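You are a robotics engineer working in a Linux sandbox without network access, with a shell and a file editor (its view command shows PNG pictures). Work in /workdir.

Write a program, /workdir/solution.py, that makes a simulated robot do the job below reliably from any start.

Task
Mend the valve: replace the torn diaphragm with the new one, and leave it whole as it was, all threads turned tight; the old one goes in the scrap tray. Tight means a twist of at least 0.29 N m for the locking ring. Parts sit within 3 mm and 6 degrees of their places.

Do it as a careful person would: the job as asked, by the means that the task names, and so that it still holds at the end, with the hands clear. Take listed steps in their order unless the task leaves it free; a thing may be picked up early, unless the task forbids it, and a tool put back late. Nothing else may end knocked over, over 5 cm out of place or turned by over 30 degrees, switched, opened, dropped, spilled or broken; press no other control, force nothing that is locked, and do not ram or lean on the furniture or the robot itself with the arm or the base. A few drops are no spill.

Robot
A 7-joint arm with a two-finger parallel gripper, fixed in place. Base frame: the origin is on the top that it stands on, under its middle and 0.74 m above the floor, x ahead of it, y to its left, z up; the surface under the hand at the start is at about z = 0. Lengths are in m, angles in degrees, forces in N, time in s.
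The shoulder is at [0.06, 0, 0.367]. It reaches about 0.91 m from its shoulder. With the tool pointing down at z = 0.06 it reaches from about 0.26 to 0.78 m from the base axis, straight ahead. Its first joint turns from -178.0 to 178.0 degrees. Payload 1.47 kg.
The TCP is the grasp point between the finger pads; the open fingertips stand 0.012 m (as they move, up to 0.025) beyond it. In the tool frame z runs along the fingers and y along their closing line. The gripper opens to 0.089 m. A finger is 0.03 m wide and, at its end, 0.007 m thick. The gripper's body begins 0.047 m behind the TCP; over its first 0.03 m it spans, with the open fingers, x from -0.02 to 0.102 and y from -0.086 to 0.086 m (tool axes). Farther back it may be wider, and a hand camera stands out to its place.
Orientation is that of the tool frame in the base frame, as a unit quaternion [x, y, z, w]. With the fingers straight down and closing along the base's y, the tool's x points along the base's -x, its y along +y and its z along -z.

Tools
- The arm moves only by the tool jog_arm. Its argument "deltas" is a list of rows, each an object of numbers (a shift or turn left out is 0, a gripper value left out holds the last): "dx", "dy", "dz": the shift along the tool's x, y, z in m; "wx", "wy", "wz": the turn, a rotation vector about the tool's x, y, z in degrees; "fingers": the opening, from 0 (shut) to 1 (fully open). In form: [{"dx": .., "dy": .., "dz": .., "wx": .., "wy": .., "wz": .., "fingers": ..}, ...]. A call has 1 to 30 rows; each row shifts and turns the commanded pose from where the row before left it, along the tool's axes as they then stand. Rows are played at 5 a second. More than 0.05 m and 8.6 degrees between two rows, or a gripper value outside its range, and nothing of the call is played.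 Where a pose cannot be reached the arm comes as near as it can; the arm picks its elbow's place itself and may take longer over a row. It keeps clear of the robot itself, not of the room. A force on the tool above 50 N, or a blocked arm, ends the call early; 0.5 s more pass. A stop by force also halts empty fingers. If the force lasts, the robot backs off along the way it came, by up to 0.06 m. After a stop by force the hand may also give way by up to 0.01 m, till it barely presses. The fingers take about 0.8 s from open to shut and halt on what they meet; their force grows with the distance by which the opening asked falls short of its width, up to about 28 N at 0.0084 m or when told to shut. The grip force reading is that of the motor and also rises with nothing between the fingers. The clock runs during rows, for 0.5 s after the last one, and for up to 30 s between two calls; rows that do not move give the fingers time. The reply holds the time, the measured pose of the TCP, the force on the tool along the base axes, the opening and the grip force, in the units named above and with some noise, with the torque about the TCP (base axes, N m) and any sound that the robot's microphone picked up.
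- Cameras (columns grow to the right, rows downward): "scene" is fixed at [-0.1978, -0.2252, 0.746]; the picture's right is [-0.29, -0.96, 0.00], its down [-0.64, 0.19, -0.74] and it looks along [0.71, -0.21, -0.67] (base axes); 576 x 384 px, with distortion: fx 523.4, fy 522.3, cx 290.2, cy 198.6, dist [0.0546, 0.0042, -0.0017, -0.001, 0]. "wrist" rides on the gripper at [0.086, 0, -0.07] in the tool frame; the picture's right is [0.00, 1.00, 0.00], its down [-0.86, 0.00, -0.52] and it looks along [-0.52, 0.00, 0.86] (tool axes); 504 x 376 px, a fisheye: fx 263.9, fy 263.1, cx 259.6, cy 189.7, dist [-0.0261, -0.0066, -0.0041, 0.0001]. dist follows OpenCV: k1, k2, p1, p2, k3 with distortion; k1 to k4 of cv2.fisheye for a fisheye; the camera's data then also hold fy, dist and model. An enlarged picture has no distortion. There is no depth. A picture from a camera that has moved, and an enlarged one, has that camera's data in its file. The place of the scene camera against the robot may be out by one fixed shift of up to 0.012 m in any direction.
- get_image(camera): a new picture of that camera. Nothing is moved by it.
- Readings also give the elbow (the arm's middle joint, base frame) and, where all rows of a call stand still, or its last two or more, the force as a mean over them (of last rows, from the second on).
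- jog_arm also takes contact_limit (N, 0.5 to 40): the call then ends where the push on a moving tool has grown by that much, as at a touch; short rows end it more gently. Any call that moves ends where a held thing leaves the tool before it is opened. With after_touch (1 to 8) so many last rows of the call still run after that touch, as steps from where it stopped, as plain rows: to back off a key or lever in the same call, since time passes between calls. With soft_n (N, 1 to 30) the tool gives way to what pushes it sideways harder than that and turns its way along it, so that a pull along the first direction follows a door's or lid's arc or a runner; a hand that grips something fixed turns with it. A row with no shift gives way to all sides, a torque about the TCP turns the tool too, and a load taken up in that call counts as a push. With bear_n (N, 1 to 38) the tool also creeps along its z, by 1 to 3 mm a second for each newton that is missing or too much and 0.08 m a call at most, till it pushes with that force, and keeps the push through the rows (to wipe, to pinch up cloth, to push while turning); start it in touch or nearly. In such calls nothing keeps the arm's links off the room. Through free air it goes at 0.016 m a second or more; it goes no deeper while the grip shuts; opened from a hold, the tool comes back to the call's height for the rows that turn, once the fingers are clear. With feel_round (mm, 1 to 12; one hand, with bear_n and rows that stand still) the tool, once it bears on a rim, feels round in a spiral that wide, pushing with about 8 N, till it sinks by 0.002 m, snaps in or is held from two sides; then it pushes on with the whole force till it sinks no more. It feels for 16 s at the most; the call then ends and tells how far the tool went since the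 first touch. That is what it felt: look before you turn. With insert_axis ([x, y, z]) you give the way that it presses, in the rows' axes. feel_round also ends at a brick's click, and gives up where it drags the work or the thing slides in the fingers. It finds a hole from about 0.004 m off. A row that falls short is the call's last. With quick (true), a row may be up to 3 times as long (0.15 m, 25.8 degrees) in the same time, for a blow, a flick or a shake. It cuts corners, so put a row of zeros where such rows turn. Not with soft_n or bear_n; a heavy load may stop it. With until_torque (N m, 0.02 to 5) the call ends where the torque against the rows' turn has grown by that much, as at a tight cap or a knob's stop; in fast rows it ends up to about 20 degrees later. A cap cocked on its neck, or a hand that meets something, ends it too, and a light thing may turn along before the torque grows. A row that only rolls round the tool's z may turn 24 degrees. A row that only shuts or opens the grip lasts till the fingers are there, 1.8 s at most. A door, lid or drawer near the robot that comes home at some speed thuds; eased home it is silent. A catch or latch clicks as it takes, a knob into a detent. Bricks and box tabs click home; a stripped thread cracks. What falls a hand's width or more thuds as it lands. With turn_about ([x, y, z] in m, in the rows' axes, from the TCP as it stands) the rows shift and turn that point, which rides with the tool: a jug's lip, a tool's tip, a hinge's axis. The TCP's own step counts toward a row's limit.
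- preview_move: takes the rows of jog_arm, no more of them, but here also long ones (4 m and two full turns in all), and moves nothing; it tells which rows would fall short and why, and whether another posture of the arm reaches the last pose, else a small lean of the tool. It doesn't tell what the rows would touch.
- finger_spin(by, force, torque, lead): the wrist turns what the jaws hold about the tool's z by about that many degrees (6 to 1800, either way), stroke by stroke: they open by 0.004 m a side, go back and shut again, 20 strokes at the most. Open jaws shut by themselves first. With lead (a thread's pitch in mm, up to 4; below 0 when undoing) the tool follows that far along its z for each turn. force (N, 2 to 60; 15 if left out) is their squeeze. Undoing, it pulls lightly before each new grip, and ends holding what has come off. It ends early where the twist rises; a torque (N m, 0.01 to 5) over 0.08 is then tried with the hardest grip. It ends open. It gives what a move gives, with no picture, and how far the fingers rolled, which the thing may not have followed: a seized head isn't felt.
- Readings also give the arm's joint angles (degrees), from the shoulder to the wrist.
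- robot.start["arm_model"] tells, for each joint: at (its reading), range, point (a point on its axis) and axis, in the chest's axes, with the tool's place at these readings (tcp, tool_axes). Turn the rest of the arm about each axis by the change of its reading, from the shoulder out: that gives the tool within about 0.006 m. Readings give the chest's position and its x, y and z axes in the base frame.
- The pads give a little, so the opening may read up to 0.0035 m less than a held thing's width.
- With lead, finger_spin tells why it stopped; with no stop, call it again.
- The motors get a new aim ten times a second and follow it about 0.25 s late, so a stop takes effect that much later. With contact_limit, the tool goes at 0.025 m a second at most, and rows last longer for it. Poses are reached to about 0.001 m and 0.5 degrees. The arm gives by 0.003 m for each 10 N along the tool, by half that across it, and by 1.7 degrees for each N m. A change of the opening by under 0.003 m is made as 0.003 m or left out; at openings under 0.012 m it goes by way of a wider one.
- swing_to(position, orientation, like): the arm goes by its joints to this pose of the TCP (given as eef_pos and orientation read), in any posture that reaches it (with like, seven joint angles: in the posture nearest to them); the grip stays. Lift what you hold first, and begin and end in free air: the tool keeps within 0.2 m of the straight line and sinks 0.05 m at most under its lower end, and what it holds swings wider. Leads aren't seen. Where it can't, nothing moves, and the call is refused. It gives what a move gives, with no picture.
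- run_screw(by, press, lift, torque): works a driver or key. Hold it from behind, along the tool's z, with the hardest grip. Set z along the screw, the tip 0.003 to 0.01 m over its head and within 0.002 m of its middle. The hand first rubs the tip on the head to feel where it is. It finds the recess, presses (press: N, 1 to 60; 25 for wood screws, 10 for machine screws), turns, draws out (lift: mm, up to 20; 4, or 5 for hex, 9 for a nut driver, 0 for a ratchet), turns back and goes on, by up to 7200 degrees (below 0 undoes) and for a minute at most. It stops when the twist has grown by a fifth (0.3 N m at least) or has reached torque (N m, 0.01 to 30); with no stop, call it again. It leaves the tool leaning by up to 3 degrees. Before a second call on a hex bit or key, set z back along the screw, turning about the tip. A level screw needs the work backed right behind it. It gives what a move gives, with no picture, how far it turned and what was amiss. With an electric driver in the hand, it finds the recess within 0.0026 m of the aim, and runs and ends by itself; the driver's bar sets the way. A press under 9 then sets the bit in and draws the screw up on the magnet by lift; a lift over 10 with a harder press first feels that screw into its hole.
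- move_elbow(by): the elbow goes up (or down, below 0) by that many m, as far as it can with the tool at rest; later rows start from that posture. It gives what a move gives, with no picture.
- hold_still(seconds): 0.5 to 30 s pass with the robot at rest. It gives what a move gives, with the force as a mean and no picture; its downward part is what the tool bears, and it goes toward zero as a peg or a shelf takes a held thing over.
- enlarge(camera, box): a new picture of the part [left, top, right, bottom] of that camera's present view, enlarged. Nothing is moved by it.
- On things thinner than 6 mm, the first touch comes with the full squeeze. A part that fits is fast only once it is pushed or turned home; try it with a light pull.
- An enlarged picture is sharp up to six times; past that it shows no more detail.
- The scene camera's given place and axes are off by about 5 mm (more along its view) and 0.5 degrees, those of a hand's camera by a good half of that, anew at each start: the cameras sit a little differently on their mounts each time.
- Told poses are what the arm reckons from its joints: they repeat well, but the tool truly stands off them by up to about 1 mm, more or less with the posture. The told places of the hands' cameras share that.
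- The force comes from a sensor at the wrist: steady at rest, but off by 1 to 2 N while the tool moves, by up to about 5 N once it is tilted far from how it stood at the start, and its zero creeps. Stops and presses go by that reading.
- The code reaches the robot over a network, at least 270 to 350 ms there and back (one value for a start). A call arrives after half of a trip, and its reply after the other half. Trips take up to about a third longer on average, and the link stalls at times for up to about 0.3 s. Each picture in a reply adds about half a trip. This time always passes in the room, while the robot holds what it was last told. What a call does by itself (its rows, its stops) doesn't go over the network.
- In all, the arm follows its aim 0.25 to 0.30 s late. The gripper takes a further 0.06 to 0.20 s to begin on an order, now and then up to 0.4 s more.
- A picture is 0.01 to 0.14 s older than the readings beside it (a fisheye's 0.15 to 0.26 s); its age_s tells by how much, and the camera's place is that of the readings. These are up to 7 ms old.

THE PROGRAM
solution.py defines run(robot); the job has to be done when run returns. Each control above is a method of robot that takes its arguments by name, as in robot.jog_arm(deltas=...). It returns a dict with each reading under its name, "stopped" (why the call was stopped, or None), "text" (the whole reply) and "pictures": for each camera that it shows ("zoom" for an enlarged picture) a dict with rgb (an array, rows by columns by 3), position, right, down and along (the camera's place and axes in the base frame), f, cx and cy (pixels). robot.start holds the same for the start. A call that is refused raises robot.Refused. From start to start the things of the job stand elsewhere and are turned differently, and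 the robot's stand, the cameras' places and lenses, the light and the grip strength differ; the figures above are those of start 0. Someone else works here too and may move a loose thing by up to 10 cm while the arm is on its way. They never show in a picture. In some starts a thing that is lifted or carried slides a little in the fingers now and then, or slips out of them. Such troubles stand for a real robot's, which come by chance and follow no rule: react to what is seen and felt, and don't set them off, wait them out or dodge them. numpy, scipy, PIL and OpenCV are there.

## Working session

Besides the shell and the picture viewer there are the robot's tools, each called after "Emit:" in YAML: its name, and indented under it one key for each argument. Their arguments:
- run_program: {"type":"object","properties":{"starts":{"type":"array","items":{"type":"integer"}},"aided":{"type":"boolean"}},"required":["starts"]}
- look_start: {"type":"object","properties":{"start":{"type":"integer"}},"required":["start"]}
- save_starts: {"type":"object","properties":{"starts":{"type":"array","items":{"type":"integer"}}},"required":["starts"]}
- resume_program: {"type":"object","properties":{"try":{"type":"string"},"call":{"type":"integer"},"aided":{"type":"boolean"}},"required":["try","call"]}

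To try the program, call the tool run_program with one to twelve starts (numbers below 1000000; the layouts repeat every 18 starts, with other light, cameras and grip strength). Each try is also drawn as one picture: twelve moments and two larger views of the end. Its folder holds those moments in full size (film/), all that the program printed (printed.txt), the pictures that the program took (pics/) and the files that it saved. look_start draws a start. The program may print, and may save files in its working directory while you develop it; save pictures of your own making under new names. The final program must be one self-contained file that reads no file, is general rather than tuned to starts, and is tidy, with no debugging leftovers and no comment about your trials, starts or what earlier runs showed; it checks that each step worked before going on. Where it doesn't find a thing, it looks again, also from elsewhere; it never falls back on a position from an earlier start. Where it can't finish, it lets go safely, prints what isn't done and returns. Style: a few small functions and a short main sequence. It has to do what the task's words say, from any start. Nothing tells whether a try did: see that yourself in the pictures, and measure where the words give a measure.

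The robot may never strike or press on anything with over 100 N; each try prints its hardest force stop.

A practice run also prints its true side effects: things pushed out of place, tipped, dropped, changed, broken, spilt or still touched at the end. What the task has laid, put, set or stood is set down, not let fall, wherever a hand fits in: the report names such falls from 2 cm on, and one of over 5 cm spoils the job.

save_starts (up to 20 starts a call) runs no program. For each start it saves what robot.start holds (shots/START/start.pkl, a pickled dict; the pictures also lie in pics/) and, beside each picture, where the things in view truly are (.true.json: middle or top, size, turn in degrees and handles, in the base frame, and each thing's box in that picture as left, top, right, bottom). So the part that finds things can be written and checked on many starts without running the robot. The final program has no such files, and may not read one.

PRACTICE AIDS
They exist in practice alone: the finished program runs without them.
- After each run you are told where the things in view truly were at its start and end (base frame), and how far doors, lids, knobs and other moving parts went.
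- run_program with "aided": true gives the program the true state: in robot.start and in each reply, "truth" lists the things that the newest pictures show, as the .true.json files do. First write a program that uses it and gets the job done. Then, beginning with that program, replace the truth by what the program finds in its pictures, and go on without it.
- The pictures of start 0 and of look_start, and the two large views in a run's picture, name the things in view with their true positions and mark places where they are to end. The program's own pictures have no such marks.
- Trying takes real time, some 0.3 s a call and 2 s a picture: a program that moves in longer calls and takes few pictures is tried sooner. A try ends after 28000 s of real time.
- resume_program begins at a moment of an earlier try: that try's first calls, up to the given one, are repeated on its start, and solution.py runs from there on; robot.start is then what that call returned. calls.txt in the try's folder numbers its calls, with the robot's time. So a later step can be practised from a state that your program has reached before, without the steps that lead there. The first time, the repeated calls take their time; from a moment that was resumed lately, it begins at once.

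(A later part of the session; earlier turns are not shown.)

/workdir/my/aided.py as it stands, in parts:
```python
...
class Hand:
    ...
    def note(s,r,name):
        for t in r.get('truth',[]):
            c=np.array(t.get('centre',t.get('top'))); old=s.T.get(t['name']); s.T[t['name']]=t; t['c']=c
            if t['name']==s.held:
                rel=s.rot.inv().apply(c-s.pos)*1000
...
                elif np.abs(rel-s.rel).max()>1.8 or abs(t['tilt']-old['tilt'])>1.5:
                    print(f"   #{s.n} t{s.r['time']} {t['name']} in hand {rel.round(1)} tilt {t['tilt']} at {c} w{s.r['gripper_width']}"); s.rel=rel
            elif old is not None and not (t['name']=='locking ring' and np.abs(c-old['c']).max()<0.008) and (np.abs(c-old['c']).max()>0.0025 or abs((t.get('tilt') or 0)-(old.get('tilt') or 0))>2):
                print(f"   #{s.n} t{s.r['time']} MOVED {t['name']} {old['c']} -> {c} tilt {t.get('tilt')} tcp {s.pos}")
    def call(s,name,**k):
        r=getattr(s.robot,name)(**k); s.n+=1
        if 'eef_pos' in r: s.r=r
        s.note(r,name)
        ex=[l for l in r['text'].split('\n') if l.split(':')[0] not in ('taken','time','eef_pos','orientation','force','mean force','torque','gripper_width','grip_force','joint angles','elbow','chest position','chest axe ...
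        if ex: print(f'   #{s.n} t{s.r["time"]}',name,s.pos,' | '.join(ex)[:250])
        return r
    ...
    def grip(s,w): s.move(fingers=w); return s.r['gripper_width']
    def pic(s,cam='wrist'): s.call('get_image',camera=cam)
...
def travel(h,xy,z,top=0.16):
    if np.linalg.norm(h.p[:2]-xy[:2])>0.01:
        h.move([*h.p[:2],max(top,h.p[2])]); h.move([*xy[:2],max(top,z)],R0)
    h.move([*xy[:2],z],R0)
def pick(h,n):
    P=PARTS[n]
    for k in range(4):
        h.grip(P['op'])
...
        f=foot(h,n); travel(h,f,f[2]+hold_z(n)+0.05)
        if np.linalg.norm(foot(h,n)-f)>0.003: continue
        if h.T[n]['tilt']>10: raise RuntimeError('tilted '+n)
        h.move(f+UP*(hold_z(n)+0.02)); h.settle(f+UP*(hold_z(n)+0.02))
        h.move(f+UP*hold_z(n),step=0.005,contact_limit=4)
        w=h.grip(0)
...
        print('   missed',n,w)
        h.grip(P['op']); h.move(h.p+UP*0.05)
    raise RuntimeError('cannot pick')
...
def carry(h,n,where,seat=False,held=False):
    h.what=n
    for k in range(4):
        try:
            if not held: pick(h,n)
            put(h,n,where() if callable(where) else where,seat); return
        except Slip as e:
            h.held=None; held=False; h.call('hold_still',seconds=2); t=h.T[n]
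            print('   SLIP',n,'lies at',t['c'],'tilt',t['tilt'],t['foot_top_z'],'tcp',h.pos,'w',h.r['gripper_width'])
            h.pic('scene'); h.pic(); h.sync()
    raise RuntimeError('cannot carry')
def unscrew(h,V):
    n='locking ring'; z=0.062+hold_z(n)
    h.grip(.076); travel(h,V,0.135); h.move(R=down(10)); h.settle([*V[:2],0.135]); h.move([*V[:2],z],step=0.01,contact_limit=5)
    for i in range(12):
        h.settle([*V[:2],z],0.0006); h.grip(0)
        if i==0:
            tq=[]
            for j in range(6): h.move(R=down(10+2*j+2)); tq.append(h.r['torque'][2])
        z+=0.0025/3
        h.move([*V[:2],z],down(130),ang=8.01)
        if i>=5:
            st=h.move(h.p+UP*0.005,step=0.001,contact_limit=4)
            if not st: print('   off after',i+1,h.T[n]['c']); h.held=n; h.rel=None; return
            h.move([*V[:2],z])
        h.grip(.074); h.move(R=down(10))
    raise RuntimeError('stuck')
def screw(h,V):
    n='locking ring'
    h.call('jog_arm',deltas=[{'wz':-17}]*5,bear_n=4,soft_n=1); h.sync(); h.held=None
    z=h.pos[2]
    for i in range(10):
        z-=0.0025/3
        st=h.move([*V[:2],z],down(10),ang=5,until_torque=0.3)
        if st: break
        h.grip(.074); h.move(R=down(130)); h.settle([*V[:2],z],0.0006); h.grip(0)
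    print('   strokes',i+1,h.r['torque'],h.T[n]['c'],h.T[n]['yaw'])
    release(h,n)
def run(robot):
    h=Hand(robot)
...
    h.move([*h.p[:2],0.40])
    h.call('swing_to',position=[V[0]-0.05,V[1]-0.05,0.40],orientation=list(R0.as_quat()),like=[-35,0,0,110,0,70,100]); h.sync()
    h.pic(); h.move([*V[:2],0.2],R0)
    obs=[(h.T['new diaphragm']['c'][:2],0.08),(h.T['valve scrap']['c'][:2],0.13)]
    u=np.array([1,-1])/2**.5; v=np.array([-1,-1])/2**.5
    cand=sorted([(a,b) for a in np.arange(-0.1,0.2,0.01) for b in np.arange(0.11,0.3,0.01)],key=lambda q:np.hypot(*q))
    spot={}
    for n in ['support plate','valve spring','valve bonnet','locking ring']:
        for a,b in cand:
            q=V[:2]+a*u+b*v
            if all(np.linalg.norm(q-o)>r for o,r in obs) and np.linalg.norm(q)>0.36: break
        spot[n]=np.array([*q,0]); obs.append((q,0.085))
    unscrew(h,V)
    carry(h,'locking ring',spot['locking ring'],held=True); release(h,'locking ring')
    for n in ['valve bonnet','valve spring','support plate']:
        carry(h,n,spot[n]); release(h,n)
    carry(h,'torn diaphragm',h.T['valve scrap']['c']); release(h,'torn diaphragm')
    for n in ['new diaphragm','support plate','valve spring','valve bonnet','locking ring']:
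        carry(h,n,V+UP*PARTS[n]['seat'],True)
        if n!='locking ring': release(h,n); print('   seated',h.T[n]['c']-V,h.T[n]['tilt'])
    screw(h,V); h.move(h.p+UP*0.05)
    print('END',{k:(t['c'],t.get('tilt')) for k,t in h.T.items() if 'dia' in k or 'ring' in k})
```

Emit:
run_program:
  starts: [0,1,2,3]
  aided: true

```text
start 0: the program crashed; ended at 167 s after 91 calls; force stops 0; side effects: none; picture: runs/011_start0/film.png
truly, at the start (base frame, m): new diaphragm middle [0.406, -0.434, 0.011], turned 89.0 degrees; valve bonnet middle [0.375, -0.233, 0.093], turned -45.0 degrees; locking ring middle [0.375, -0.233, 0.074], turned -45.0 degrees; valve scrap top [0.587, -0.375, 0.004], turned -45.0 degrees
truly, at the end (base frame, m): new diaphragm middle [0.406, -0.434, 0.011], turned 89.0 degrees; valve bonnet middle [0.212, -0.298, 0.021], turned -45.0 degrees; locking ring middle [0.241, -0.382, 0.012], turned 111.0 degrees; valve scrap top [0.587, -0.375, 0.004], turned -45.0 degrees; scrap tray middle [0.587, -0.375, 0.012], turned -45.0 degrees; leaflet middle [0.631, -0.126, 0.133], turned -34.0 degrees
   breakaway [-0.07, -0.02, 0.0, -0.02, -0.04, -0.03]
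   #67 t126.3 MOVED locking ring [ 0.375 -0.233  0.081] -> [ 0.375 -0.233  0.086] tilt 0 tcp [ 0.3746 -0.2328  0.0975]
   off after 8 [ 0.375 -0.233  0.086]
locking ring -> [ 0.241 -0.381  0.   ] t 126.3
   #68 t128.2 locking ring in hand [ 0.2 -0.4 11.5] tilt 0 at [ 0.375 -0.232  0.132] w0.0596
valve bonnet -> [ 0.212 -0.297  0.   ] t 139.8
   #84 t155.0 valve bonnet in hand [ 0.4  0.2 26.8] tilt 0 at [ 0.375 -0.233  0.12 ] w0.0259
valve spring -> [ 0.333 -0.389  0.   ] t 165.7
Traceback (most recent call last):
  File "solution.py", line 160, in run
    carry(h,n,spot[n]); release(h,n)
    ~~~~~^^^^^^^^^^^^^
  File "solution.py", line 107, in carry
    if not held: pick(h,n)
                 ~~~~^^^^^
  File "solution.py", line 76, in pick
    f=foot(h,n); travel(h,f,f[2]+hold_z(n)+0.05)
  File "solution.py", line 66, in foot
    def foot(h,n): return h.T[n]['c']-UP*PARTS[n]['h']/2
                          ~~~^^^
KeyError: 'valve spring'

start 1: the program crashed; ended at 171 s after 99 calls; force stops 0; side effects: none; picture: runs/011_start1/film.png
truly, at the start (base frame, m): new diaphragm middle [0.45, -0.329, 0.011], turned 84.0 degrees; valve bonnet middle [0.481, -0.198, 0.093], turned -45.0 degrees; locking ring middle [0.481, -0.198, 0.074], turned -45.0 degrees; valve scrap top [0.625, -0.417, 0.004], turned -50.0 degrees
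truly, at the end (base frame, m): new diaphragm middle [0.45, -0.329, 0.011], turned 84.0 degrees; support plate middle [0.481, -0.198, 0.077], turned -45.0 degrees; valve spring middle [0.481, -0.198, 0.08], turned -45.0 degrees; valve bonnet middle [0.361, -0.347, 0.021], turned -45.0 degrees; locking ring middle [0.496, -0.396, 0.012], turned 109.0 degrees; torn diaphragm middle [0.481, -0.198, 0.077], turned -45.0 degrees; valve scrap top [0.625, -0.417, 0.004], turned -50.0 degrees; scrap tray middle [0.625, -0.417, 0.012], turned -50.0 degrees; leaflet middle [0.722, -0.112, 0.133], turned -36.0 degrees
   breakaway [0.07, -0.05, -0.01, -0.03, -0.02, -0.03]
   #69 t125.2 MOVED locking ring [ 0.481 -0.198  0.081] -> [ 0.481 -0.198  0.086] tilt 0 tcp [ 0.481  -0.1982  0.0971]
   off after 8 [ 0.481 -0.198  0.086]
locking ring -> [ 0.495 -0.396  0.   ] t 125.2
   #70 t127.0 locking ring in hand [-0.2 -0.5 11.4] tilt 0 at [ 0.481 -0.198  0.132] w0.0595
valve bonnet -> [ 0.361 -0.346  0.   ] t 138.1
   #92 t159.2 valve bonnet in hand [ 0.1 -0.3 26.7] tilt 0 at [ 0.481 -0.198  0.12 ] w0.0259
valve spring -> [ 0.333 -0.205  0.   ] t 169.5
Traceback (most recent call last):
  File "solution.py", line 160, in run
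    carry(h,n,spot[n]); release(h,n)
    ~~~~~^^^^^^^^^^^^^
  File "solution.py", line 107, in carry
    if not held: pick(h,n)
                 ~~~~^^^^^
  File "solution.py", line 76, in pick
    f=foot(h,n); travel(h,f,f[2]+hold_z(n)+0.05)
  File "solution.py", line 66, in foot
    def foot(h,n): return h.T[n]['c']-UP*PARTS[n]['h']/2
                          ~~~^^^
KeyError: 'valve spring'

start 2: the program crashed; ended at 165 s after 89 calls; force stops 0; side effects: none; picture: runs/011_start2/film.png
truly, at the start (base frame, m): new diaphragm middle [0.271, -0.383, 0.011], turned 173.0 degrees; valve bonnet middle [0.375, -0.304, 0.093], turned -45.0 degrees; locking ring middle [0.375, -0.304, 0.074], turned -45.0 degrees; valve scrap top [0.556, -0.521, 0.004], turned 119.0 degrees; leaflet middle [0.482, -0.086, 0.133], turned -42.0 degrees; clay plant pot middle [0.24, 0.269, 0.07], turned -115.0 degrees
truly, at the end (base frame, m): new diaphragm middle [0.271, -0.383, 0.011], turned 173.0 degrees; support plate middle [0.375, -0.304, 0.077], turned -45.0 degrees; valve spring middle [0.375, -0.304, 0.08], turned -45.0 degrees; valve bonnet middle [0.403, -0.487, 0.021], turned -46.0 degrees; locking ring middle [0.248, -0.461, 0.012], turned 106.0 degrees; torn diaphragm middle [0.375, -0.304, 0.077], turned -45.0 degrees; valve scrap top [0.556, -0.521, 0.004], turned 119.0 degrees; scrap tray middle [0.556, -0.521, 0.012], turned 119.0 degrees; leaflet middle [0.482, -0.086, 0.133], turned -42.0 degrees
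   breakaway [-0.06, -0.07, -0.04, -0.02, -0.05, -0.04]
   #67 t125.6 MOVED locking ring [ 0.375 -0.304  0.081] -> [ 0.376 -0.304  0.085] tilt 0 tcp [ 0.3752 -0.3043  0.097 ]
   off after 8 [ 0.376 -0.304  0.085]
locking ring -> [ 0.248 -0.46   0.   ] t 125.6
   #68 t127.6 locking ring in hand [ 0.8 -0.5 11.1] tilt 0 at [ 0.376 -0.305  0.133] w0.0592
valve bonnet -> [ 0.403 -0.488  0.   ] t 139.0
   #82 t152.3 valve bonnet in hand [-0.8  0.4 26.3] tilt 0 at [ 0.376 -0.304  0.12 ] w0.026
valve spring -> [ 0.227 -0.311  0.   ] t 163.1
Traceback (most recent call last):
  File "solution.py", line 160, in run
    carry(h,n,spot[n]); release(h,n)
    ~~~~~^^^^^^^^^^^^^
  File "solution.py", line 107, in carry
    if not held: pick(h,n)
                 ~~~~^^^^^
  File "solution.py", line 76, in pick
    f=foot(h,n); travel(h,f,f[2]+hold_z(n)+0.05)
  File "solution.py", line 66, in foot
    def foot(h,n): return h.T[n]['c']-UP*PARTS[n]['h']/2
                          ~~~^^^
KeyError: 'valve spring'

start 3: the program crashed; ended at 163 s after 95 calls; force stops 0; side effects: none; picture: runs/011_start3/film.png
truly, at the start (base frame, m): new diaphragm middle [0.319, -0.234, 0.011], turned -110.0 degrees; valve bonnet middle [0.375, -0.163, 0.093], turned -45.0 degrees; locking ring middle [0.375, -0.163, 0.074], turned -45.0 degrees; valve scrap top [0.487, -0.381, 0.004], turned -160.0 degrees; leaflet middle [0.529, -0.051, 0.133], turned -39.0 degrees; scrap tray middle [0.487, -0.381, 0.012], turned -160.0 degrees
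truly, at the end (base frame, m): new diaphragm middle [0.319, -0.234, 0.011], turned -110.0 degrees; support plate middle [0.375, -0.163, 0.077], turned -45.0 degrees; valve spring middle [0.375, -0.163, 0.08], turned -45.0 degrees; valve bonnet middle [0.291, -0.362, 0.021], turned -45.0 degrees; locking ring middle [0.177, -0.319, 0.012], turned 111.0 degrees; torn diaphragm middle [0.375, -0.163, 0.077], turned -45.0 degrees; valve scrap top [0.487, -0.381, 0.004], turned -160.0 degrees; scrap tray middle [0.487, -0.381, 0.012], turned -160.0 degrees; leaflet middle [0.529, -0.051, 0.133], turned -39.0 degrees
   breakaway [-0.03, -0.02, -0.04, -0.05, -0.04, -0.03]
   #65 t116.6 MOVED locking ring [ 0.375 -0.163  0.08 ] -> [ 0.376 -0.163  0.086] tilt 0 tcp [ 0.375  -0.1625  0.0973]
   off after 8 [ 0.376 -0.163  0.086]
locking ring -> [ 0.177 -0.319  0.   ] t 116.6
   #66 t118.4 locking ring in hand [ 0.5 -0.5 11.9] tilt 0 at [ 0.376 -0.162  0.132] w0.0597
valve bonnet -> [ 0.29  -0.361  0.   ] t 129.2
   #88 t151.0 valve bonnet in hand [-0.1 -0.7 26. ] tilt 0 at [ 0.376 -0.163  0.12 ] w0.0261
valve spring -> [ 0.255 -0.283  0.   ] t 161.6
Traceback (most recent call last):
  File "solution.py", line 160, in run
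    carry(h,n,spot[n]); release(h,n)
    ~~~~~^^^^^^^^^^^^^
  File "solution.py", line 107, in carry
    if not held: pick(h,n)
                 ~~~~^^^^^
  File "solution.py", line 76, in pick
    f=foot(h,n); travel(h,f,f[2]+hold_z(n)+0.05)
  File "solution.py", line 66, in foot
    def foot(h,n): return h.T[n]['c']-UP*PARTS[n]['h']/2
                          ~~~^^^
KeyError: 'valve spring'
```

```bash
cd /workdir; python3 - <<'E'
s=open('my/aided.py').read()
s=s.replace("""    for k in range(4):
        h.grip(P['op'])
""","""    for k in range(4):
        h.grip(P['op'])
        if n not in h.T: travel(h,h.V,0.15); h.pic()
""")
s=s.replace("    V=h.T['locking ring']['c']*[1,1,0]\n","    V=h.V=h.T['locking ring']['c']*[1,1,0]\n")
s=s.replace("print(n,'->',where.round(3),'t',h.r['time'])","h.what=n")
s=s.replace("if s.rel is None or np.abs","if s.rel is None: s.rel=rel\n                elif np.abs")
s=s.replace("elif old is not None and (","elif old is not None and not (t['name']=='locking ring' and np.abs(c-old['c']).max()<0.008) and (")
s=s.replace("            print('   breakaway',tq)\n","")
s=s.replace("if abs(w-P['w'])<0.003: h.held=n; h.rel=None; return","if abs(w-P['w'])<0.003: h.held=n; h.rel=None; h.note(h.r,''); print('  picked',n,h.r['time']); return")
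open('my/aided.py','w').write(s)
E
cp my/aided.py solution.py
```

```text
(no output)
```

Emit:
run_program:
  starts: [0,1,2,3,4,5]
  aided: true

```text
start 0: the program ran to its end; ended at 519 s after 294 calls; force stops 0; side effects: none; picture: runs/012_start0/film.png
truly, at the start (base frame, m): new diaphragm middle [0.406, -0.434, 0.011], turned 89.0 degrees; valve bonnet middle [0.375, -0.233, 0.093], turned -45.0 degrees; locking ring middle [0.375, -0.233, 0.074], turned -45.0 degrees; valve scrap top [0.587, -0.375, 0.004], turned -45.0 degrees
truly, at the end (base frame, m): valve bonnet middle [0.375, -0.233, 0.093], turned -45.0 degrees; locking ring middle [0.375, -0.233, 0.074], turned -71.0 degrees; torn diaphragm middle [0.588, -0.375, 0.015], turned -45.0 degrees; valve scrap top [0.587, -0.375, 0.004], turned -45.0 degrees; leaflet middle [0.631, -0.126, 0.133], turned -34.0 degrees; scrap tray middle [0.587, -0.375, 0.012], turned -45.0 degrees
   off after 8 [ 0.376 -0.234  0.087]
  picked valve bonnet 154.1
  picked valve spring 179.9
  picked support plate 211.8
  picked torn diaphragm 234.6
  picked new diaphragm 268.0
   seated [0.    0.    0.077] 0
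  picked support plate 291.4
   seated [-0.001  0.     0.077] 0
  picked valve spring 328.5
   seated [0.   0.   0.08] 0
  picked valve bonnet 360.5
   seated [0.    0.    0.093] 0
  picked locking ring 386.1
   #291 t514.1 jog_arm [ 0.3752 -0.2324  0.0839] stopped in row 17: the torque grew by the amount asked; the commanded pose is now the measured one
   strokes 8 [0.39, 0.65, -0.25] [ 0.375 -0.233  0.074] -71.0
END {'new diaphragm': (array([ 0.374, -0.234,  0.077]), 0), 'locking ring': (array([ 0.375, -0.233,  0.074]), 0), 'valve spring': (array([ 0.375, -0.233,  0.08 ]), 0), 'torn diaphragm': (array([ 0.588, -0.375,  0.015]), 0)}

start 1: the program ran to its end; ended at 484 s after 274 calls; force stops 0; side effects: none; picture: runs/012_start1/film.png
truly, at the start (base frame, m): new diaphragm middle [0.45, -0.329, 0.011], turned 84.0 degrees; valve bonnet middle [0.481, -0.198, 0.093], turned -45.0 degrees; locking ring middle [0.481, -0.198, 0.074], turned -45.0 degrees; valve scrap top [0.625, -0.417, 0.004], turned -50.0 degrees
truly, at the end (base frame, m): valve bonnet middle [0.481, -0.198, 0.093], turned -46.0 degrees; locking ring middle [0.481, -0.198, 0.074], turned -5.0 degrees; torn diaphragm middle [0.626, -0.417, 0.015], turned -45.0 degrees; valve scrap top [0.625, -0.417, 0.004], turned -50.0 degrees; leaflet middle [0.722, -0.112, 0.133], turned -36.0 degrees; scrap tray middle [0.625, -0.417, 0.012], turned -50.0 degrees
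   off after 8 [ 0.482 -0.197  0.086]
  picked valve bonnet 137.3
  picked valve spring 163.3
  picked support plate 191.2
  picked torn diaphragm 216.7
  picked new diaphragm 240.1
   seated [0.    0.    0.077] 0
  picked support plate 268.8
   blocked support plate 15.4 -> -0.7 [0.8, 0.1, 4.5]
   seated [0.    0.    0.077] 0
   #178 t292.4 MOVED valve spring [ 0.332 -0.205  0.007] -> [ 0.321 -0.187  0.007] tilt 0 tcp [ 0.3318 -0.2049  0.0751]
   #179 t293.4 MOVED valve spring [ 0.321 -0.187  0.007] -> [ 0.29  -0.136  0.007] tilt 0 tcp [ 0.3315 -0.2046  0.0754]
  picked valve spring 304.5
   seated [ 0.    -0.001  0.08 ] 0
  picked valve bonnet 329.1
   seated [0.001 0.001 0.093] 0
  picked locking ring 363.6
   blocked locking ring 2.4 -> 0.6 [0.2, -0.1, 3.9]
   #271 t479.4 jog_arm [ 0.481  -0.1982  0.085 ] stopped in row 18: the torque grew by the amount asked; the commanded pose is now the measured one
   strokes 8 [0.57, 0.7, -0.35] [ 0.481 -0.198  0.074] -5.0
END {'new diaphragm': (array([ 0.481, -0.198,  0.077]), 0), 'locking ring': (array([ 0.481, -0.198,  0.074]), 0), 'valve spring': (array([ 0.481, -0.198,  0.08 ]), 0), 'torn diaphragm': (array([ 0.626, -0.417,  0.015]), 0)}

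start 2: the program ran to its end; ended at 506 s after 285 calls; force stops 0; side effects: none; picture: runs/012_start2/film.png
truly, at the start (base frame, m): new diaphragm middle [0.271, -0.383, 0.011], turned 173.0 degrees; valve bonnet middle [0.375, -0.304, 0.093], turned -45.0 degrees; locking ring middle [0.375, -0.304, 0.074], turned -45.0 degrees; valve scrap top [0.556, -0.521, 0.004], turned 119.0 degrees; leaflet middle [0.482, -0.086, 0.133], turned -42.0 degrees; clay plant pot middle [0.24, 0.269, 0.07], turned -115.0 degrees
truly, at the end (base frame, m): valve bonnet middle [0.375, -0.305, 0.093], turned -50.0 degrees; locking ring middle [0.375, -0.304, 0.074], turned -72.0 degrees; torn diaphragm middle [0.557, -0.521, 0.015], turned -52.0 degrees; valve scrap top [0.556, -0.52, 0.004], turned 119.0 degrees; leaflet middle [0.482, -0.086, 0.133], turned -42.0 degrees; scrap tray middle [0.556, -0.52, 0.012], turned 119.0 degrees
   off after 8 [ 0.377 -0.305  0.086]
  picked valve bonnet 146.9
  picked valve spring 172.8
  picked support plate 195.8
  picked torn diaphragm 220.0
  picked new diaphragm 253.1
   #146 t257.9 new diaphragm in hand [-0.5  0.4 25.6] tilt 0 at [ 0.375 -0.303  0.087] w0.01
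   seated [0.    0.001 0.077] 0
  picked support plate 290.9
   seated [0.    0.    0.077] 0
  picked valve spring 317.2
   seated [0.   0.   0.08] 0
  picked valve bonnet 345.9
   seated [ 0.    -0.001  0.093] 0
  picked locking ring 384.4
   #243 t400.7 locking ring in hand [ 0.1 -1.   9.1] tilt 0 at [ 0.375 -0.304  0.08 ] w0.0592
   #282 t501.0 jog_arm [ 0.3751 -0.3034  0.0836] stopped in row 17: the torque grew by the amount asked; the commanded pose is now the measured one
   strokes 8 [0.17, 0.62, -0.33] [ 0.375 -0.304  0.074] -72.0
END {'new diaphragm': (array([ 0.375, -0.304,  0.077]), 0), 'locking ring': (array([ 0.375, -0.304,  0.074]), 0), 'valve spring': (array([ 0.375, -0.304,  0.08 ]), 0), 'torn diaphragm': (array([ 0.557, -0.521,  0.015]), 0)}

start 3: the program ran to its end; ended at 504 s after 303 calls; force stops 0; side effects: none; picture: runs/012_start3/film.png
truly, at the start (base frame, m): new diaphragm middle [0.319, -0.234, 0.011], turned -110.0 degrees; valve bonnet middle [0.375, -0.163, 0.093], turned -45.0 degrees; locking ring middle [0.375, -0.163, 0.074], turned -45.0 degrees; valve scrap top [0.487, -0.381, 0.004], turned -160.0 degrees; leaflet middle [0.529, -0.051, 0.133], turned -39.0 degrees; scrap tray middle [0.487, -0.381, 0.012], turned -160.0 degrees
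truly, at the end (base frame, m): valve bonnet middle [0.375, -0.163, 0.093], turned -46.0 degrees; locking ring middle [0.375, -0.163, 0.074], turned -3.0 degrees; torn diaphragm middle [0.488, -0.38, 0.015], turned -45.0 degrees; valve scrap top [0.487, -0.381, 0.004], turned -160.0 degrees; leaflet middle [0.529, -0.051, 0.133], turned -39.0 degrees; scrap tray middle [0.487, -0.381, 0.012], turned -160.0 degrees
   off after 8 [ 0.376 -0.163  0.086]
  picked valve bonnet 149.5
  picked valve spring 182.1
  picked support plate 210.3
  picked torn diaphragm 232.8
  picked new diaphragm 257.2
   seated [0.001 0.    0.077] 0
  picked support plate 295.2
   seated [ 0.    -0.001  0.077] 0
  picked valve spring 324.9
   seated [0.   0.   0.08] 0
  picked valve bonnet 355.4
   seated [ 0.001 -0.001  0.093] 0
  picked locking ring 380.8
   #300 t499.8 jog_arm [ 0.374  -0.1631  0.0858] stopped in row 18: the torque grew by the amount asked; the commanded pose is now the measured one
   strokes 8 [0.02, -0.16, -0.51] [ 0.375 -0.163  0.074] -3.0
END {'new diaphragm': (array([ 0.375, -0.163,  0.077]), 0), 'locking ring': (array([ 0.375, -0.163,  0.074]), 0), 'valve spring': (array([ 0.375, -0.163,  0.08 ]), 0), 'torn diaphragm': (array([ 0.488, -0.38 ,  0.015]), 0)}

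start 4: the program ran to its end; ended at 520 s after 311 calls; force stops 0; side effects: none; picture: runs/012_start4/film.png
truly, at the start (base frame, m): new diaphragm middle [0.499, -0.553, 0.011], turned -130.0 degrees; valve bonnet middle [0.481, -0.269, 0.093], turned -45.0 degrees; locking ring middle [0.481, -0.269, 0.074], turned -45.0 degrees; valve scrap top [0.693, -0.41, 0.004], turned -45.0 degrees; scrap tray middle [0.693, -0.41, 0.012], turned -45.0 degrees; leaflet middle [0.703, -0.122, 0.133], turned -47.0 degrees
truly, at the end (base frame, m): valve bonnet middle [0.481, -0.269, 0.093], turned -45.0 degrees; locking ring middle [0.481, -0.269, 0.074], turned -73.0 degrees; torn diaphragm middle [0.666, -0.393, 0.015], turned -45.0 degrees; valve scrap top [0.693, -0.411, 0.004], turned -45.0 degrees; leaflet middle [0.703, -0.122, 0.133], turned -47.0 degrees; scrap tray middle [0.693, -0.411, 0.012], turned -45.0 degrees
   off after 8 [ 0.481 -0.269  0.086]
  picked valve bonnet 141.5
  picked valve spring 172.8
  picked support plate 194.7
  picked torn diaphragm 219.9
   #135 t225.6 jog_arm [ 0.6687 -0.3929  0.1346] out of reach, approached as far as the arm can: row 9 (row 9: the arm is stretched; short by 0.029 m and 0.0 degrees)
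   #136 t227.8 jog_arm [ 0.6678 -0.3925  0.0553] out of reach, approached as far as the arm can: row 3 (row 3: the arm is stretched; short by 0.01 m and 0.0 degrees)
   #138 t231.7 jog_arm [ 0.6657 -0.3915  0.0384] out of reach, approached as far as the arm can: row 5 (row 5: the arm is stretched; short by 0.0 m and 0.0 degrees)
   blocked torn diaphragm 8.6 -> 0.1 [-0.8, 0.4, 4.1]
  picked new diaphragm 257.5
   seated [0.    0.    0.077] 0
  picked support plate 289.9
   seated [0.    0.    0.077] 0
  picked valve spring 321.7
   seated [0.001 0.001 0.08 ] 0
  picked valve bonnet 359.6
   seated [0.    0.    0.093] 0
  picked locking ring 395.3
   #263 t410.9 locking ring in hand [-0.6 -0.5  8.7] tilt 0 at [ 0.481 -0.269  0.08 ] w0.0591
   #308 t515.4 jog_arm [ 0.4801 -0.2693  0.0831] stopped in row 16: the torque grew by the amount asked; the commanded pose is now the measured one
   strokes 8 [-0.19, -0.3, -0.39] [ 0.481 -0.269  0.074] -73.0
END {'new diaphragm': (array([ 0.481, -0.269,  0.077]), 0), 'locking ring': (array([ 0.481, -0.269,  0.074]), 0), 'valve spring': (array([ 0.482, -0.268,  0.08 ]), 0), 'torn diaphragm': (array([ 0.666, -0.393,  0.015]), 0)}

start 5: the program ran to its end; ended at 473 s after 277 calls; force stops 0; side effects: none; picture: runs/012_start5/film.png
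truly, at the start (base frame, m): new diaphragm middle [0.54, -0.448, 0.011], turned -155.0 degrees; valve bonnet middle [0.481, -0.269, 0.093], turned -45.0 degrees; locking ring middle [0.481, -0.269, 0.074], turned -45.0 degrees; valve scrap top [0.693, -0.41, 0.004], turned -45.0 degrees; leaflet middle [0.687, -0.086, 0.133], turned -50.0 degrees
truly, at the end (base frame, m): valve bonnet middle [0.481, -0.27, 0.093], turned -45.0 degrees; locking ring middle [0.481, -0.269, 0.074], turned -77.0 degrees; torn diaphragm middle [0.665, -0.391, 0.015], turned -45.0 degrees; valve scrap top [0.693, -0.41, 0.004], turned -45.0 degrees; leaflet middle [0.687, -0.086, 0.133], turned -50.0 degrees; scrap tray middle [0.693, -0.41, 0.012], turned -45.0 degrees
   off after 8 [ 0.48  -0.269  0.086]
  picked valve bonnet 141.2
  picked valve spring 163.6
  picked support plate 186.1
  picked torn diaphragm 207.3
   #128 t212.8 jog_arm [ 0.6688 -0.3928  0.1337] out of reach, approached as far as the arm can: row 9 (row 9: the arm is stretched; short by 0.029 m and 0.0 degrees)
   #129 t214.3 jog_arm [ 0.6672 -0.3927  0.0652] out of reach, approached as far as the arm can: row 3 (row 3: the arm is stretched; short by 0.02 m and 0.0 degrees)
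   #131 t218.2 jog_arm [ 0.665  -0.3906  0.0444] out of reach, approached as far as the arm can: row 5 (row 5: the arm is stretched; short by 0.0 m and 0.0 degrees)
   blocked torn diaphragm 17.6 -> 6.2 [-0.2, -0.1, -0.1]
   #132 t219.8 MOVED torn diaphragm [ 0.665 -0.391  0.021] -> [ 0.665 -0.391  0.015] tilt 0 tcp [ 0.6651 -0.3906  0.0445]
  picked new diaphragm 232.7
   seated [0.    0.    0.077] 0
  picked support plate 256.2
   seated [ 0.    -0.001  0.077] 0
  picked valve spring 289.8
   seated [0.   0.   0.08] 0
  picked valve bonnet 322.9
   seated [ 0.    -0.001  0.093] 0
  picked locking ring 357.5
   #238 t373.1 locking ring in hand [-0.9  0.1  8.9] tilt 0 at [ 0.481 -0.269  0.08 ] w0.0592
   #274 t468.4 jog_arm [ 0.4804 -0.2695  0.083 ] stopped in row 16: the torque grew by the amount asked; the commanded pose is now the measured one
   strokes 8 [-0.14, -0.16, -0.71] [ 0.481 -0.269  0.074] -77.0
END {'new diaphragm': (array([ 0.481, -0.27 ,  0.077]), 0), 'locking ring': (array([ 0.481, -0.269,  0.074]), 0), 'valve spring': (array([ 0.481, -0.269,  0.08 ]), 0), 'torn diaphragm': (array([ 0.665, -0.391,  0.015]), 0)}
```

```bash
cd /workdir; python3 - <<'E'
s=open('my/aided.py').read()
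s=s.replace("print('  picked',n,h.r['time']); ","")
s=s.replace("; print('   seated',h.T[n]['c']-V,h.T[n]['tilt'])","")
s=s.replace("    print('END',{k:(t['c'],t.get('tilt')) for k,t in h.T.items() if 'dia' in k or 'ring' in k})\n","")
s=s.replace("    carry(h,'torn diaphragm',h.T['valve scrap']['c']);","    c=h.T['valve scrap']['c']; c=c*min(1,0.765/np.linalg.norm(c))\n    carry(h,'torn diaphragm',c);")
s=s.replace("and 'changed by as much' not in l","and 'changed by as much' not in l and 'torque grew' not in l")
s=s.replace("print('   off after',i+1,h.T[n]['c']); ","")
s=s.replace("    print('   strokes',i+1,h.r['torque'],h.T[n]['c'],h.T[n]['yaw'])\n","")
open('my/aided.py','w').write(s)
E
cp my/aided.py solution.py
```

```text
(no output)
```

Emit:
run_program:
  starts: [6,7,8,9,10,11,12,14,15,16,17,18]
  aided: true

```text
start 6: the program ran to its end; ended at 508 s after 293 calls; force stops 0; side effects: none; picture: runs/013_start6/film.png
truly, at the start (base frame, m): new diaphragm middle [0.442, -0.396, 0.011], turned 119.0 degrees; valve bonnet middle [0.445, -0.233, 0.093], turned -45.0 degrees; locking ring middle [0.445, -0.233, 0.074], turned -45.0 degrees; valve scrap top [0.601, -0.361, 0.004], turned 143.0 degrees; leaflet middle [0.617, -0.043, 0.133], turned -32.0 degrees
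truly, at the end (base frame, m): valve bonnet middle [0.445, -0.233, 0.093], turned -45.0 degrees; locking ring middle [0.445, -0.233, 0.074], turned -82.0 degrees; torn diaphragm middle [0.601, -0.36, 0.015], turned -45.0 degrees; valve scrap top [0.601, -0.361, 0.004], turned 143.0 degrees; scrap tray middle [0.601, -0.361, 0.012], turned 143.0 degrees; leaflet middle [0.617, -0.043, 0.133], turned -32.0 degrees
   #255 t408.4 locking ring in hand [-1.  -0.1  9.1] tilt 0 at [ 0.445 -0.233  0.08 ] w0.0596

start 7: the program crashed; ended at 253 s after 152 calls; force stops 0; side effects: none; picture: runs/013_start7/film.png
truly, at the start (base frame, m): new diaphragm middle [0.52, -0.428, 0.011], turned -96.0 degrees; valve bonnet middle [0.41, -0.198, 0.093], turned -45.0 degrees; locking ring middle [0.41, -0.198, 0.074], turned -45.0 degrees; valve scrap top [0.622, -0.339, 0.004], turned -45.0 degrees; leaflet middle [0.477, 0.023, 0.133], turned -35.0 degrees; clay plant pot middle [0.276, 0.375, 0.07], turned -115.0 degrees
truly, at the end (base frame, m): new diaphragm middle [0.52, -0.428, 0.011], turned -96.0 degrees; support plate middle [0.397, -0.339, 0.007], turned -47.0 degrees; valve spring middle [0.396, -0.339, 0.01], turned -47.0 degrees; valve bonnet middle [0.247, -0.262, 0.021], turned -45.0 degrees; locking ring middle [0.298, -0.352, 0.012], turned 111.0 degrees; torn diaphragm middle [0.409, -0.197, 0.077], turned -45.0 degrees; valve scrap top [0.622, -0.339, 0.004], turned -45.0 degrees; scrap tray middle [0.622, -0.339, 0.012], turned -45.0 degrees; leaflet middle [0.477, 0.023, 0.133], turned -35.0 degrees
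   #107 t188.9 MOVED support plate [ 0.409 -0.197  0.077] -> [ 0.409 -0.196  0.103] tilt 8 tcp [ 0.4086 -0.196   0.128 ]
   #108 t190.0 MOVED support plate [ 0.409 -0.196  0.103] -> [ 0.409 -0.196  0.101] tilt 16 tcp [ 0.4085 -0.1959  0.1276]
   #109 t191.9 MOVED support plate [ 0.409 -0.196  0.101] -> [ 0.397 -0.339  0.1  ] tilt 17 tcp [ 0.397  -0.3383  0.1268]
   #110 t193.6 MOVED support plate [ 0.397 -0.339  0.1  ] -> [ 0.396 -0.338  0.007] tilt 0 tcp [ 0.3964 -0.3394  0.0331]
   blocked valve spring 3.2 -> 3.3 [-1.4, 1.1, 6.4]
   missed support plate 0.0249
   missed support plate 0.0249
   missed support plate 0.0249
   missed support plate 0.0249
Traceback (most recent call last):
  File "solution.py", line 160, in run
    carry(h,n,spot[n]); release(h,n)
    ~~~~~^^^^^^^^^^^^^
  File "solution.py", line 109, in carry
    if not held: pick(h,n)
                 ~~~~^^^^^
  File "solution.py", line 87, in pick
    raise RuntimeError('cannot pick')
RuntimeError: cannot pick

start 8: the program ran to its end; ended at 521 s after 297 calls; force stops 0; side effects: none; picture: runs/013_start8/film.png
truly, at the start (base frame, m): new diaphragm middle [0.533, -0.365, 0.011], turned 47.0 degrees; valve bonnet middle [0.41, -0.198, 0.093], turned -45.0 degrees; locking ring middle [0.41, -0.198, 0.074], turned -45.0 degrees; valve scrap top [0.361, -0.303, 0.004], turned -58.0 degrees; scrap tray middle [0.361, -0.303, 0.012], turned -58.0 degrees; leaflet middle [0.588, -0.07, 0.133], turned -49.0 degrees
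truly, at the end (base frame, m): valve bonnet middle [0.41, -0.198, 0.093], turned -45.0 degrees; locking ring middle [0.41, -0.198, 0.074], turned -76.0 degrees; torn diaphragm middle [0.362, -0.303, 0.015], turned -45.0 degrees; valve scrap top [0.361, -0.304, 0.004], turned -58.0 degrees; scrap tray middle [0.361, -0.304, 0.012], turned -58.0 degrees; leaflet middle [0.588, -0.07, 0.133], turned -49.0 degrees
   blocked support plate 16.0 -> -0.6 [-1.3, -0.6, 4.1]
   #259 t417.1 locking ring in hand [-0.2  0.   8.8] tilt 0 at [ 0.41  -0.198  0.08 ] w0.0593

start 9: the program ran to its end; ended at 565 s after 331 calls; force stops 0; side effects: none; picture: runs/013_start9/film.png
truly, at the start (base frame, m): new diaphragm middle [0.354, -0.369, 0.011], turned -10.0 degrees; valve bonnet middle [0.41, -0.198, 0.093], turned -45.0 degrees; locking ring middle [0.41, -0.198, 0.074], turned -45.0 degrees; valve scrap top [0.622, -0.34, 0.004], turned -45.0 degrees; leaflet middle [0.468, 0.032, 0.133], turned -56.0 degrees
truly, at the end (base frame, m): valve bonnet middle [0.411, -0.199, 0.093], turned -45.0 degrees; locking ring middle [0.41, -0.198, 0.074], turned -68.0 degrees; torn diaphragm middle [0.622, -0.34, 0.015], turned -48.0 degrees; valve scrap top [0.622, -0.34, 0.004], turned -45.0 degrees; leaflet middle [0.468, 0.032, 0.133], turned -56.0 degrees; scrap tray middle [0.622, -0.34, 0.012], turned -45.0 degrees
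   #156 t266.7 new diaphragm in hand [ 0.1  0.1 25.8] tilt 0 at [ 0.41  -0.197  0.086] w0.01
   blocked support plate 14.7 -> -0.9 [-0.3, 0.2, 5.4]
   #208 t340.8 valve spring in hand [ 97.5  51.8 114.6] tilt 43 at [ 0.303 -0.231  0.014] w0.0
   #208 t340.8 jog_arm [ 0.4097 -0.1986  0.1275] heard: thud | stopped in row 6: the held thing left the tool; the commanded pose is now the measured one
   #209 t343.7 MOVED valve spring [ 0.303 -0.231  0.014] -> [ 0.306 -0.236  0.007] tilt 0 tcp [ 0.4097 -0.1984  0.1275]
   SLIP valve spring lies at [ 0.306 -0.236  0.007] tilt 0 [0.0, 0.014] tcp [ 0.4097 -0.1984  0.1275] w 0.0

start 10: the program ran to its end; ended at 508 s after 302 calls; force stops 0; side effects: none; picture: runs/013_start10/film.png
truly, at the start (base frame, m): new diaphragm middle [0.415, -0.479, 0.011], turned 57.0 degrees; valve bonnet middle [0.339, -0.269, 0.093], turned -45.0 degrees; locking ring middle [0.339, -0.269, 0.074], turned -45.0 degrees; valve scrap top [0.551, -0.41, 0.004], turned -45.0 degrees; leaflet middle [0.533, -0.099, 0.133], turned -44.0 degrees; scrap tray middle [0.551, -0.41, 0.012], turned -45.0 degrees
truly, at the end (base frame, m): valve bonnet middle [0.34, -0.269, 0.093], turned -45.0 degrees; locking ring middle [0.339, -0.269, 0.074], turned -77.0 degrees; torn diaphragm middle [0.552, -0.411, 0.015], turned -45.0 degrees; valve scrap top [0.552, -0.41, 0.004], turned -45.0 degrees; leaflet middle [0.533, -0.099, 0.133], turned -44.0 degrees; scrap tray middle [0.552, -0.41, 0.012], turned -45.0 degrees
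   #163 t267.5 MOVED support plate [ 0.262 -0.347  0.007] -> [ 0.249 -0.321  0.007] tilt 0 tcp [ 0.2622 -0.3469  0.0799]
   #164 t268.6 MOVED support plate [ 0.249 -0.321  0.007] -> [ 0.229 -0.279  0.007] tilt 0 tcp [ 0.262  -0.3468  0.0803]
   blocked support plate 16.2 -> 0.1 [-0.6, -0.1, 4.6]
   #258 t405.1 locking ring in hand [-0.3  0.4  9.7] tilt 0 at [ 0.339 -0.269  0.08 ] w0.0592

start 11: the program ran to its end; ended at 507 s after 291 calls; force stops 0; side effects: none; picture: runs/013_start11/film.png
truly, at the start (base frame, m): new diaphragm middle [0.499, -0.44, 0.011], turned -176.0 degrees; valve bonnet middle [0.481, -0.269, 0.093], turned -45.0 degrees; locking ring middle [0.481, -0.269, 0.074], turned -45.0 degrees; valve scrap top [0.693, -0.41, 0.004], turned -45.0 degrees; leaflet middle [0.614, -0.038, 0.133], turned -58.0 degrees; clay plant pot middle [0.347, 0.304, 0.07], turned -115.0 degrees
truly, at the end (base frame, m): valve bonnet middle [0.481, -0.269, 0.093], turned -45.0 degrees; locking ring middle [0.481, -0.269, 0.074], turned -77.0 degrees; torn diaphragm middle [0.655, -0.386, 0.015], turned -44.0 degrees; valve scrap top [0.689, -0.407, 0.004], turned -45.0 degrees; leaflet middle [0.614, -0.038, 0.133], turned -58.0 degrees; scrap tray middle [0.689, -0.407, 0.012], turned -45.0 degrees
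   #138 t236.4 MOVED torn diaphragm [ 0.658 -0.389  0.015] -> [ 0.655 -0.386  0.015] tilt 0 tcp [ 0.6585 -0.3895  0.0384]
   #138 t236.4 MOVED valve scrap [ 0.693 -0.41   0.004] -> [ 0.69  -0.407  0.004] tilt None tcp [ 0.6585 -0.3895  0.0384]
   #138 t236.4 MOVED scrap tray [ 0.693 -0.41   0.012] -> [ 0.69  -0.407  0.012] tilt 0 tcp [ 0.6585 -0.3895  0.0384]
   #204 t332.5 valve spring in hand [-1.3  0.5 20.2] tilt 6 at [ 0.481 -0.267  0.088] w0.0248
   blocked valve spring 11.2 -> 8.4 [0.4, -0.1, -0.2]
   #205 t334.0 MOVED valve spring [ 0.481 -0.267  0.088] -> [ 0.48  -0.269  0.08 ] tilt 0 tcp [ 0.4807 -0.2685  0.1072]
   #250 t403.6 locking ring in hand [-1.3  0.2  9.5] tilt 0 at [ 0.481 -0.269  0.08 ] w0.0592

start 12: the program ran to its end; ended at 507 s after 289 calls; force stops 0; side effects: none; picture: runs/013_start12/film.png
truly, at the start (base frame, m): new diaphragm middle [0.356, -0.394, 0.011], turned 122.0 degrees; valve bonnet middle [0.375, -0.163, 0.093], turned -45.0 degrees; locking ring middle [0.375, -0.163, 0.074], turned -45.0 degrees; valve scrap top [0.587, -0.304, 0.004], turned -45.0 degrees; leaflet middle [0.591, -0.045, 0.133], turned -44.0 degrees; scrap tray middle [0.587, -0.304, 0.012], turned -45.0 degrees
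truly, at the end (base frame, m): valve bonnet middle [0.374, -0.162, 0.093], turned -48.0 degrees; locking ring middle [0.375, -0.163, 0.074], turned -4.0 degrees; torn diaphragm middle [0.587, -0.305, 0.015], turned -45.0 degrees; valve scrap top [0.587, -0.304, 0.004], turned -45.0 degrees; leaflet middle [0.591, -0.045, 0.133], turned -44.0 degrees; scrap tray middle [0.587, -0.304, 0.012], turned -45.0 degrees
   #149 t251.7 new diaphragm in hand [ 0.8  0.3 26.3] tilt 0 at [ 0.355 -0.394  0.108] w0.01
   #160 t265.8 new diaphragm in hand [ 0.8 -0.3 26.4] tilt 2 at [ 0.374 -0.164  0.081] w0.01
   blocked new diaphragm 3.8 -> 0.7 [-1.4, -1.3, 5.0]
   #162 t271.5 MOVED new diaphragm [ 0.375 -0.163  0.078] -> [ 0.375 -0.163  0.077] tilt 0 tcp [ 0.375  -0.163   0.1042]
   blocked locking ring 2.2 -> 0.3 [-0.8, 0.0, 5.6]

start 14: the program ran to its end; ended at 528 s after 298 calls; force stops 0; side effects: none; picture: runs/013_start14/film.png
truly, at the start (base frame, m): new diaphragm middle [0.362, -0.36, 0.011], turned -131.0 degrees; valve bonnet middle [0.41, -0.198, 0.093], turned -45.0 degrees; locking ring middle [0.41, -0.198, 0.074], turned -45.0 degrees; valve scrap top [0.563, -0.305, 0.004], turned 52.0 degrees; leaflet middle [0.654, -0.085, 0.133], turned -41.0 degrees; scrap tray middle [0.563, -0.305, 0.012], turned 52.0 degrees
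truly, at the end (base frame, m): valve bonnet middle [0.41, -0.199, 0.093], turned -45.0 degrees; locking ring middle [0.41, -0.198, 0.074], turned -74.0 degrees; torn diaphragm middle [0.563, -0.305, 0.015], turned -45.0 degrees; valve scrap top [0.564, -0.305, 0.004], turned 52.0 degrees; scrap tray middle [0.564, -0.305, 0.012], turned 52.0 degrees; leaflet middle [0.654, -0.085, 0.133], turned -41.0 degrees
   blocked support plate 16.2 -> -0.1 [0.5, 0.0, 3.8]
   #256 t423.7 locking ring in hand [-0.5  0.3 10.1] tilt 0 at [ 0.41  -0.198  0.08 ] w0.0592

start 15: the program ran to its end; ended at 494 s after 292 calls; force stops 0; side effects: none; picture: runs/013_start15/film.png
truly, at the start (base frame, m): new diaphragm middle [0.445, -0.517, 0.011], turned -124.0 degrees; valve bonnet middle [0.445, -0.304, 0.093], turned -45.0 degrees; locking ring middle [0.445, -0.304, 0.074], turned -45.0 degrees; valve scrap top [0.658, -0.446, 0.004], turned -45.0 degrees
truly, at the end (base frame, m): valve bonnet middle [0.446, -0.303, 0.093], turned -45.0 degrees; locking ring middle [0.445, -0.304, 0.074], turned -70.0 degrees; torn diaphragm middle [0.634, -0.43, 0.015], turned -45.0 degrees; valve scrap top [0.658, -0.446, 0.004], turned -45.0 degrees; leaflet middle [0.526, -0.031, 0.133], turned -49.0 degrees; scrap tray middle [0.658, -0.446, 0.012], turned -45.0 degrees

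start 16: the program ran to its end; ended at 520 s after 296 calls; force stops 0; side effects: none; picture: runs/013_start16/film.png
truly, at the start (base frame, m): new diaphragm middle [0.493, -0.37, 0.011], turned -64.0 degrees; valve bonnet middle [0.375, -0.375, 0.093], turned -45.0 degrees; locking ring middle [0.375, -0.375, 0.074], turned -45.0 degrees; valve scrap top [0.587, -0.516, 0.004], turned -45.0 degrees; leaflet middle [0.509, -0.169, 0.133], turned -45.0 degrees
truly, at the end (base frame, m): valve bonnet middle [0.375, -0.374, 0.093], turned -49.0 degrees; locking ring middle [0.375, -0.375, 0.074], turned -84.0 degrees; torn diaphragm middle [0.574, -0.505, 0.015], turned -46.0 degrees; valve scrap top [0.587, -0.516, 0.004], turned -45.0 degrees; leaflet middle [0.509, -0.169, 0.133], turned -45.0 degrees; scrap tray middle [0.587, -0.516, 0.012], turned -45.0 degrees
   #141 t244.2 MOVED new diaphragm [ 0.493 -0.37   0.011] -> [ 0.522 -0.382  0.011] tilt 0 tcp [ 0.4947 -0.3696  0.0546]
   #142 t245.3 MOVED new diaphragm [ 0.522 -0.382  0.011] -> [ 0.553 -0.395  0.011] tilt 0 tcp [ 0.493  -0.3695  0.0536]
   missed new diaphragm 0.0
   blocked support plate 15.5 -> -0.5 [0.2, 0.0, 5.6]
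   #253 t414.2 locking ring in hand [-0.7 -0.2  9.1] tilt 0 at [ 0.375 -0.375  0.08 ] w0.0596

start 17: the program ran to its end; ended at 542 s after 297 calls; force stops 0; side effects: none; picture: runs/013_start17/film.png
truly, at the start (base frame, m): new diaphragm middle [0.525, -0.422, 0.011], turned -169.0 degrees; valve bonnet middle [0.481, -0.269, 0.093], turned -45.0 degrees; locking ring middle [0.481, -0.269, 0.074], turned -45.0 degrees; valve scrap top [0.636, -0.49, 0.004], turned 24.0 degrees
truly, at the end (base frame, m): valve bonnet middle [0.481, -0.269, 0.093], turned -45.0 degrees; locking ring middle [0.481, -0.269, 0.074], turned -77.0 degrees; torn diaphragm middle [0.609, -0.472, 0.024], turned -46.0 degrees; valve scrap top [0.637, -0.491, 0.004], turned 24.0 degrees; leaflet middle [0.567, -0.025, 0.133], turned -58.0 degrees; scrap tray middle [0.637, -0.491, 0.012], turned 24.0 degrees
   #144 t254.6 torn diaphragm in hand [ 0.3  0.2 22.7] tilt 3 at [ 0.608 -0.469  0.034] w0.0104
   blocked torn diaphragm 18.7 -> 18.8 [-0.9, 0.1, 4.7]
   #147 t262.2 MOVED torn diaphragm [ 0.609 -0.469  0.035] -> [ 0.609 -0.472  0.024] tilt 37 tcp [ 0.6083 -0.4693  0.0562]
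   blocked support plate 15.1 -> -0.6 [-0.4, 0.0, 4.4]
   #254 t431.8 locking ring in hand [-0.6  0.  10.1] tilt 0 at [ 0.481 -0.269  0.08 ] w0.0592

start 18: the program ran to its end; ended at 500 s after 282 calls; force stops 0; side effects: none; picture: runs/013_start18/film.png
truly, at the start (base frame, m): new diaphragm middle [0.406, -0.434, 0.011], turned 89.0 degrees; valve bonnet middle [0.375, -0.233, 0.093], turned -45.0 degrees; locking ring middle [0.375, -0.233, 0.074], turned -45.0 degrees; valve scrap top [0.587, -0.375, 0.004], turned -45.0 degrees; scrap tray middle [0.587, -0.375, 0.012], turned -45.0 degrees
truly, at the end (base frame, m): valve bonnet middle [0.376, -0.233, 0.093], turned -48.0 degrees; locking ring middle [0.375, -0.233, 0.074], turned -81.0 degrees; torn diaphragm middle [0.587, -0.375, 0.015], turned -45.0 degrees; valve scrap top [0.587, -0.375, 0.004], turned -45.0 degrees; leaflet middle [0.631, -0.126, 0.133], turned -34.0 degrees; scrap tray middle [0.587, -0.375, 0.012], turned -45.0 degrees
   blocked valve spring 10.3 -> -0.8 [1.0, 0.5, 4.6]
```

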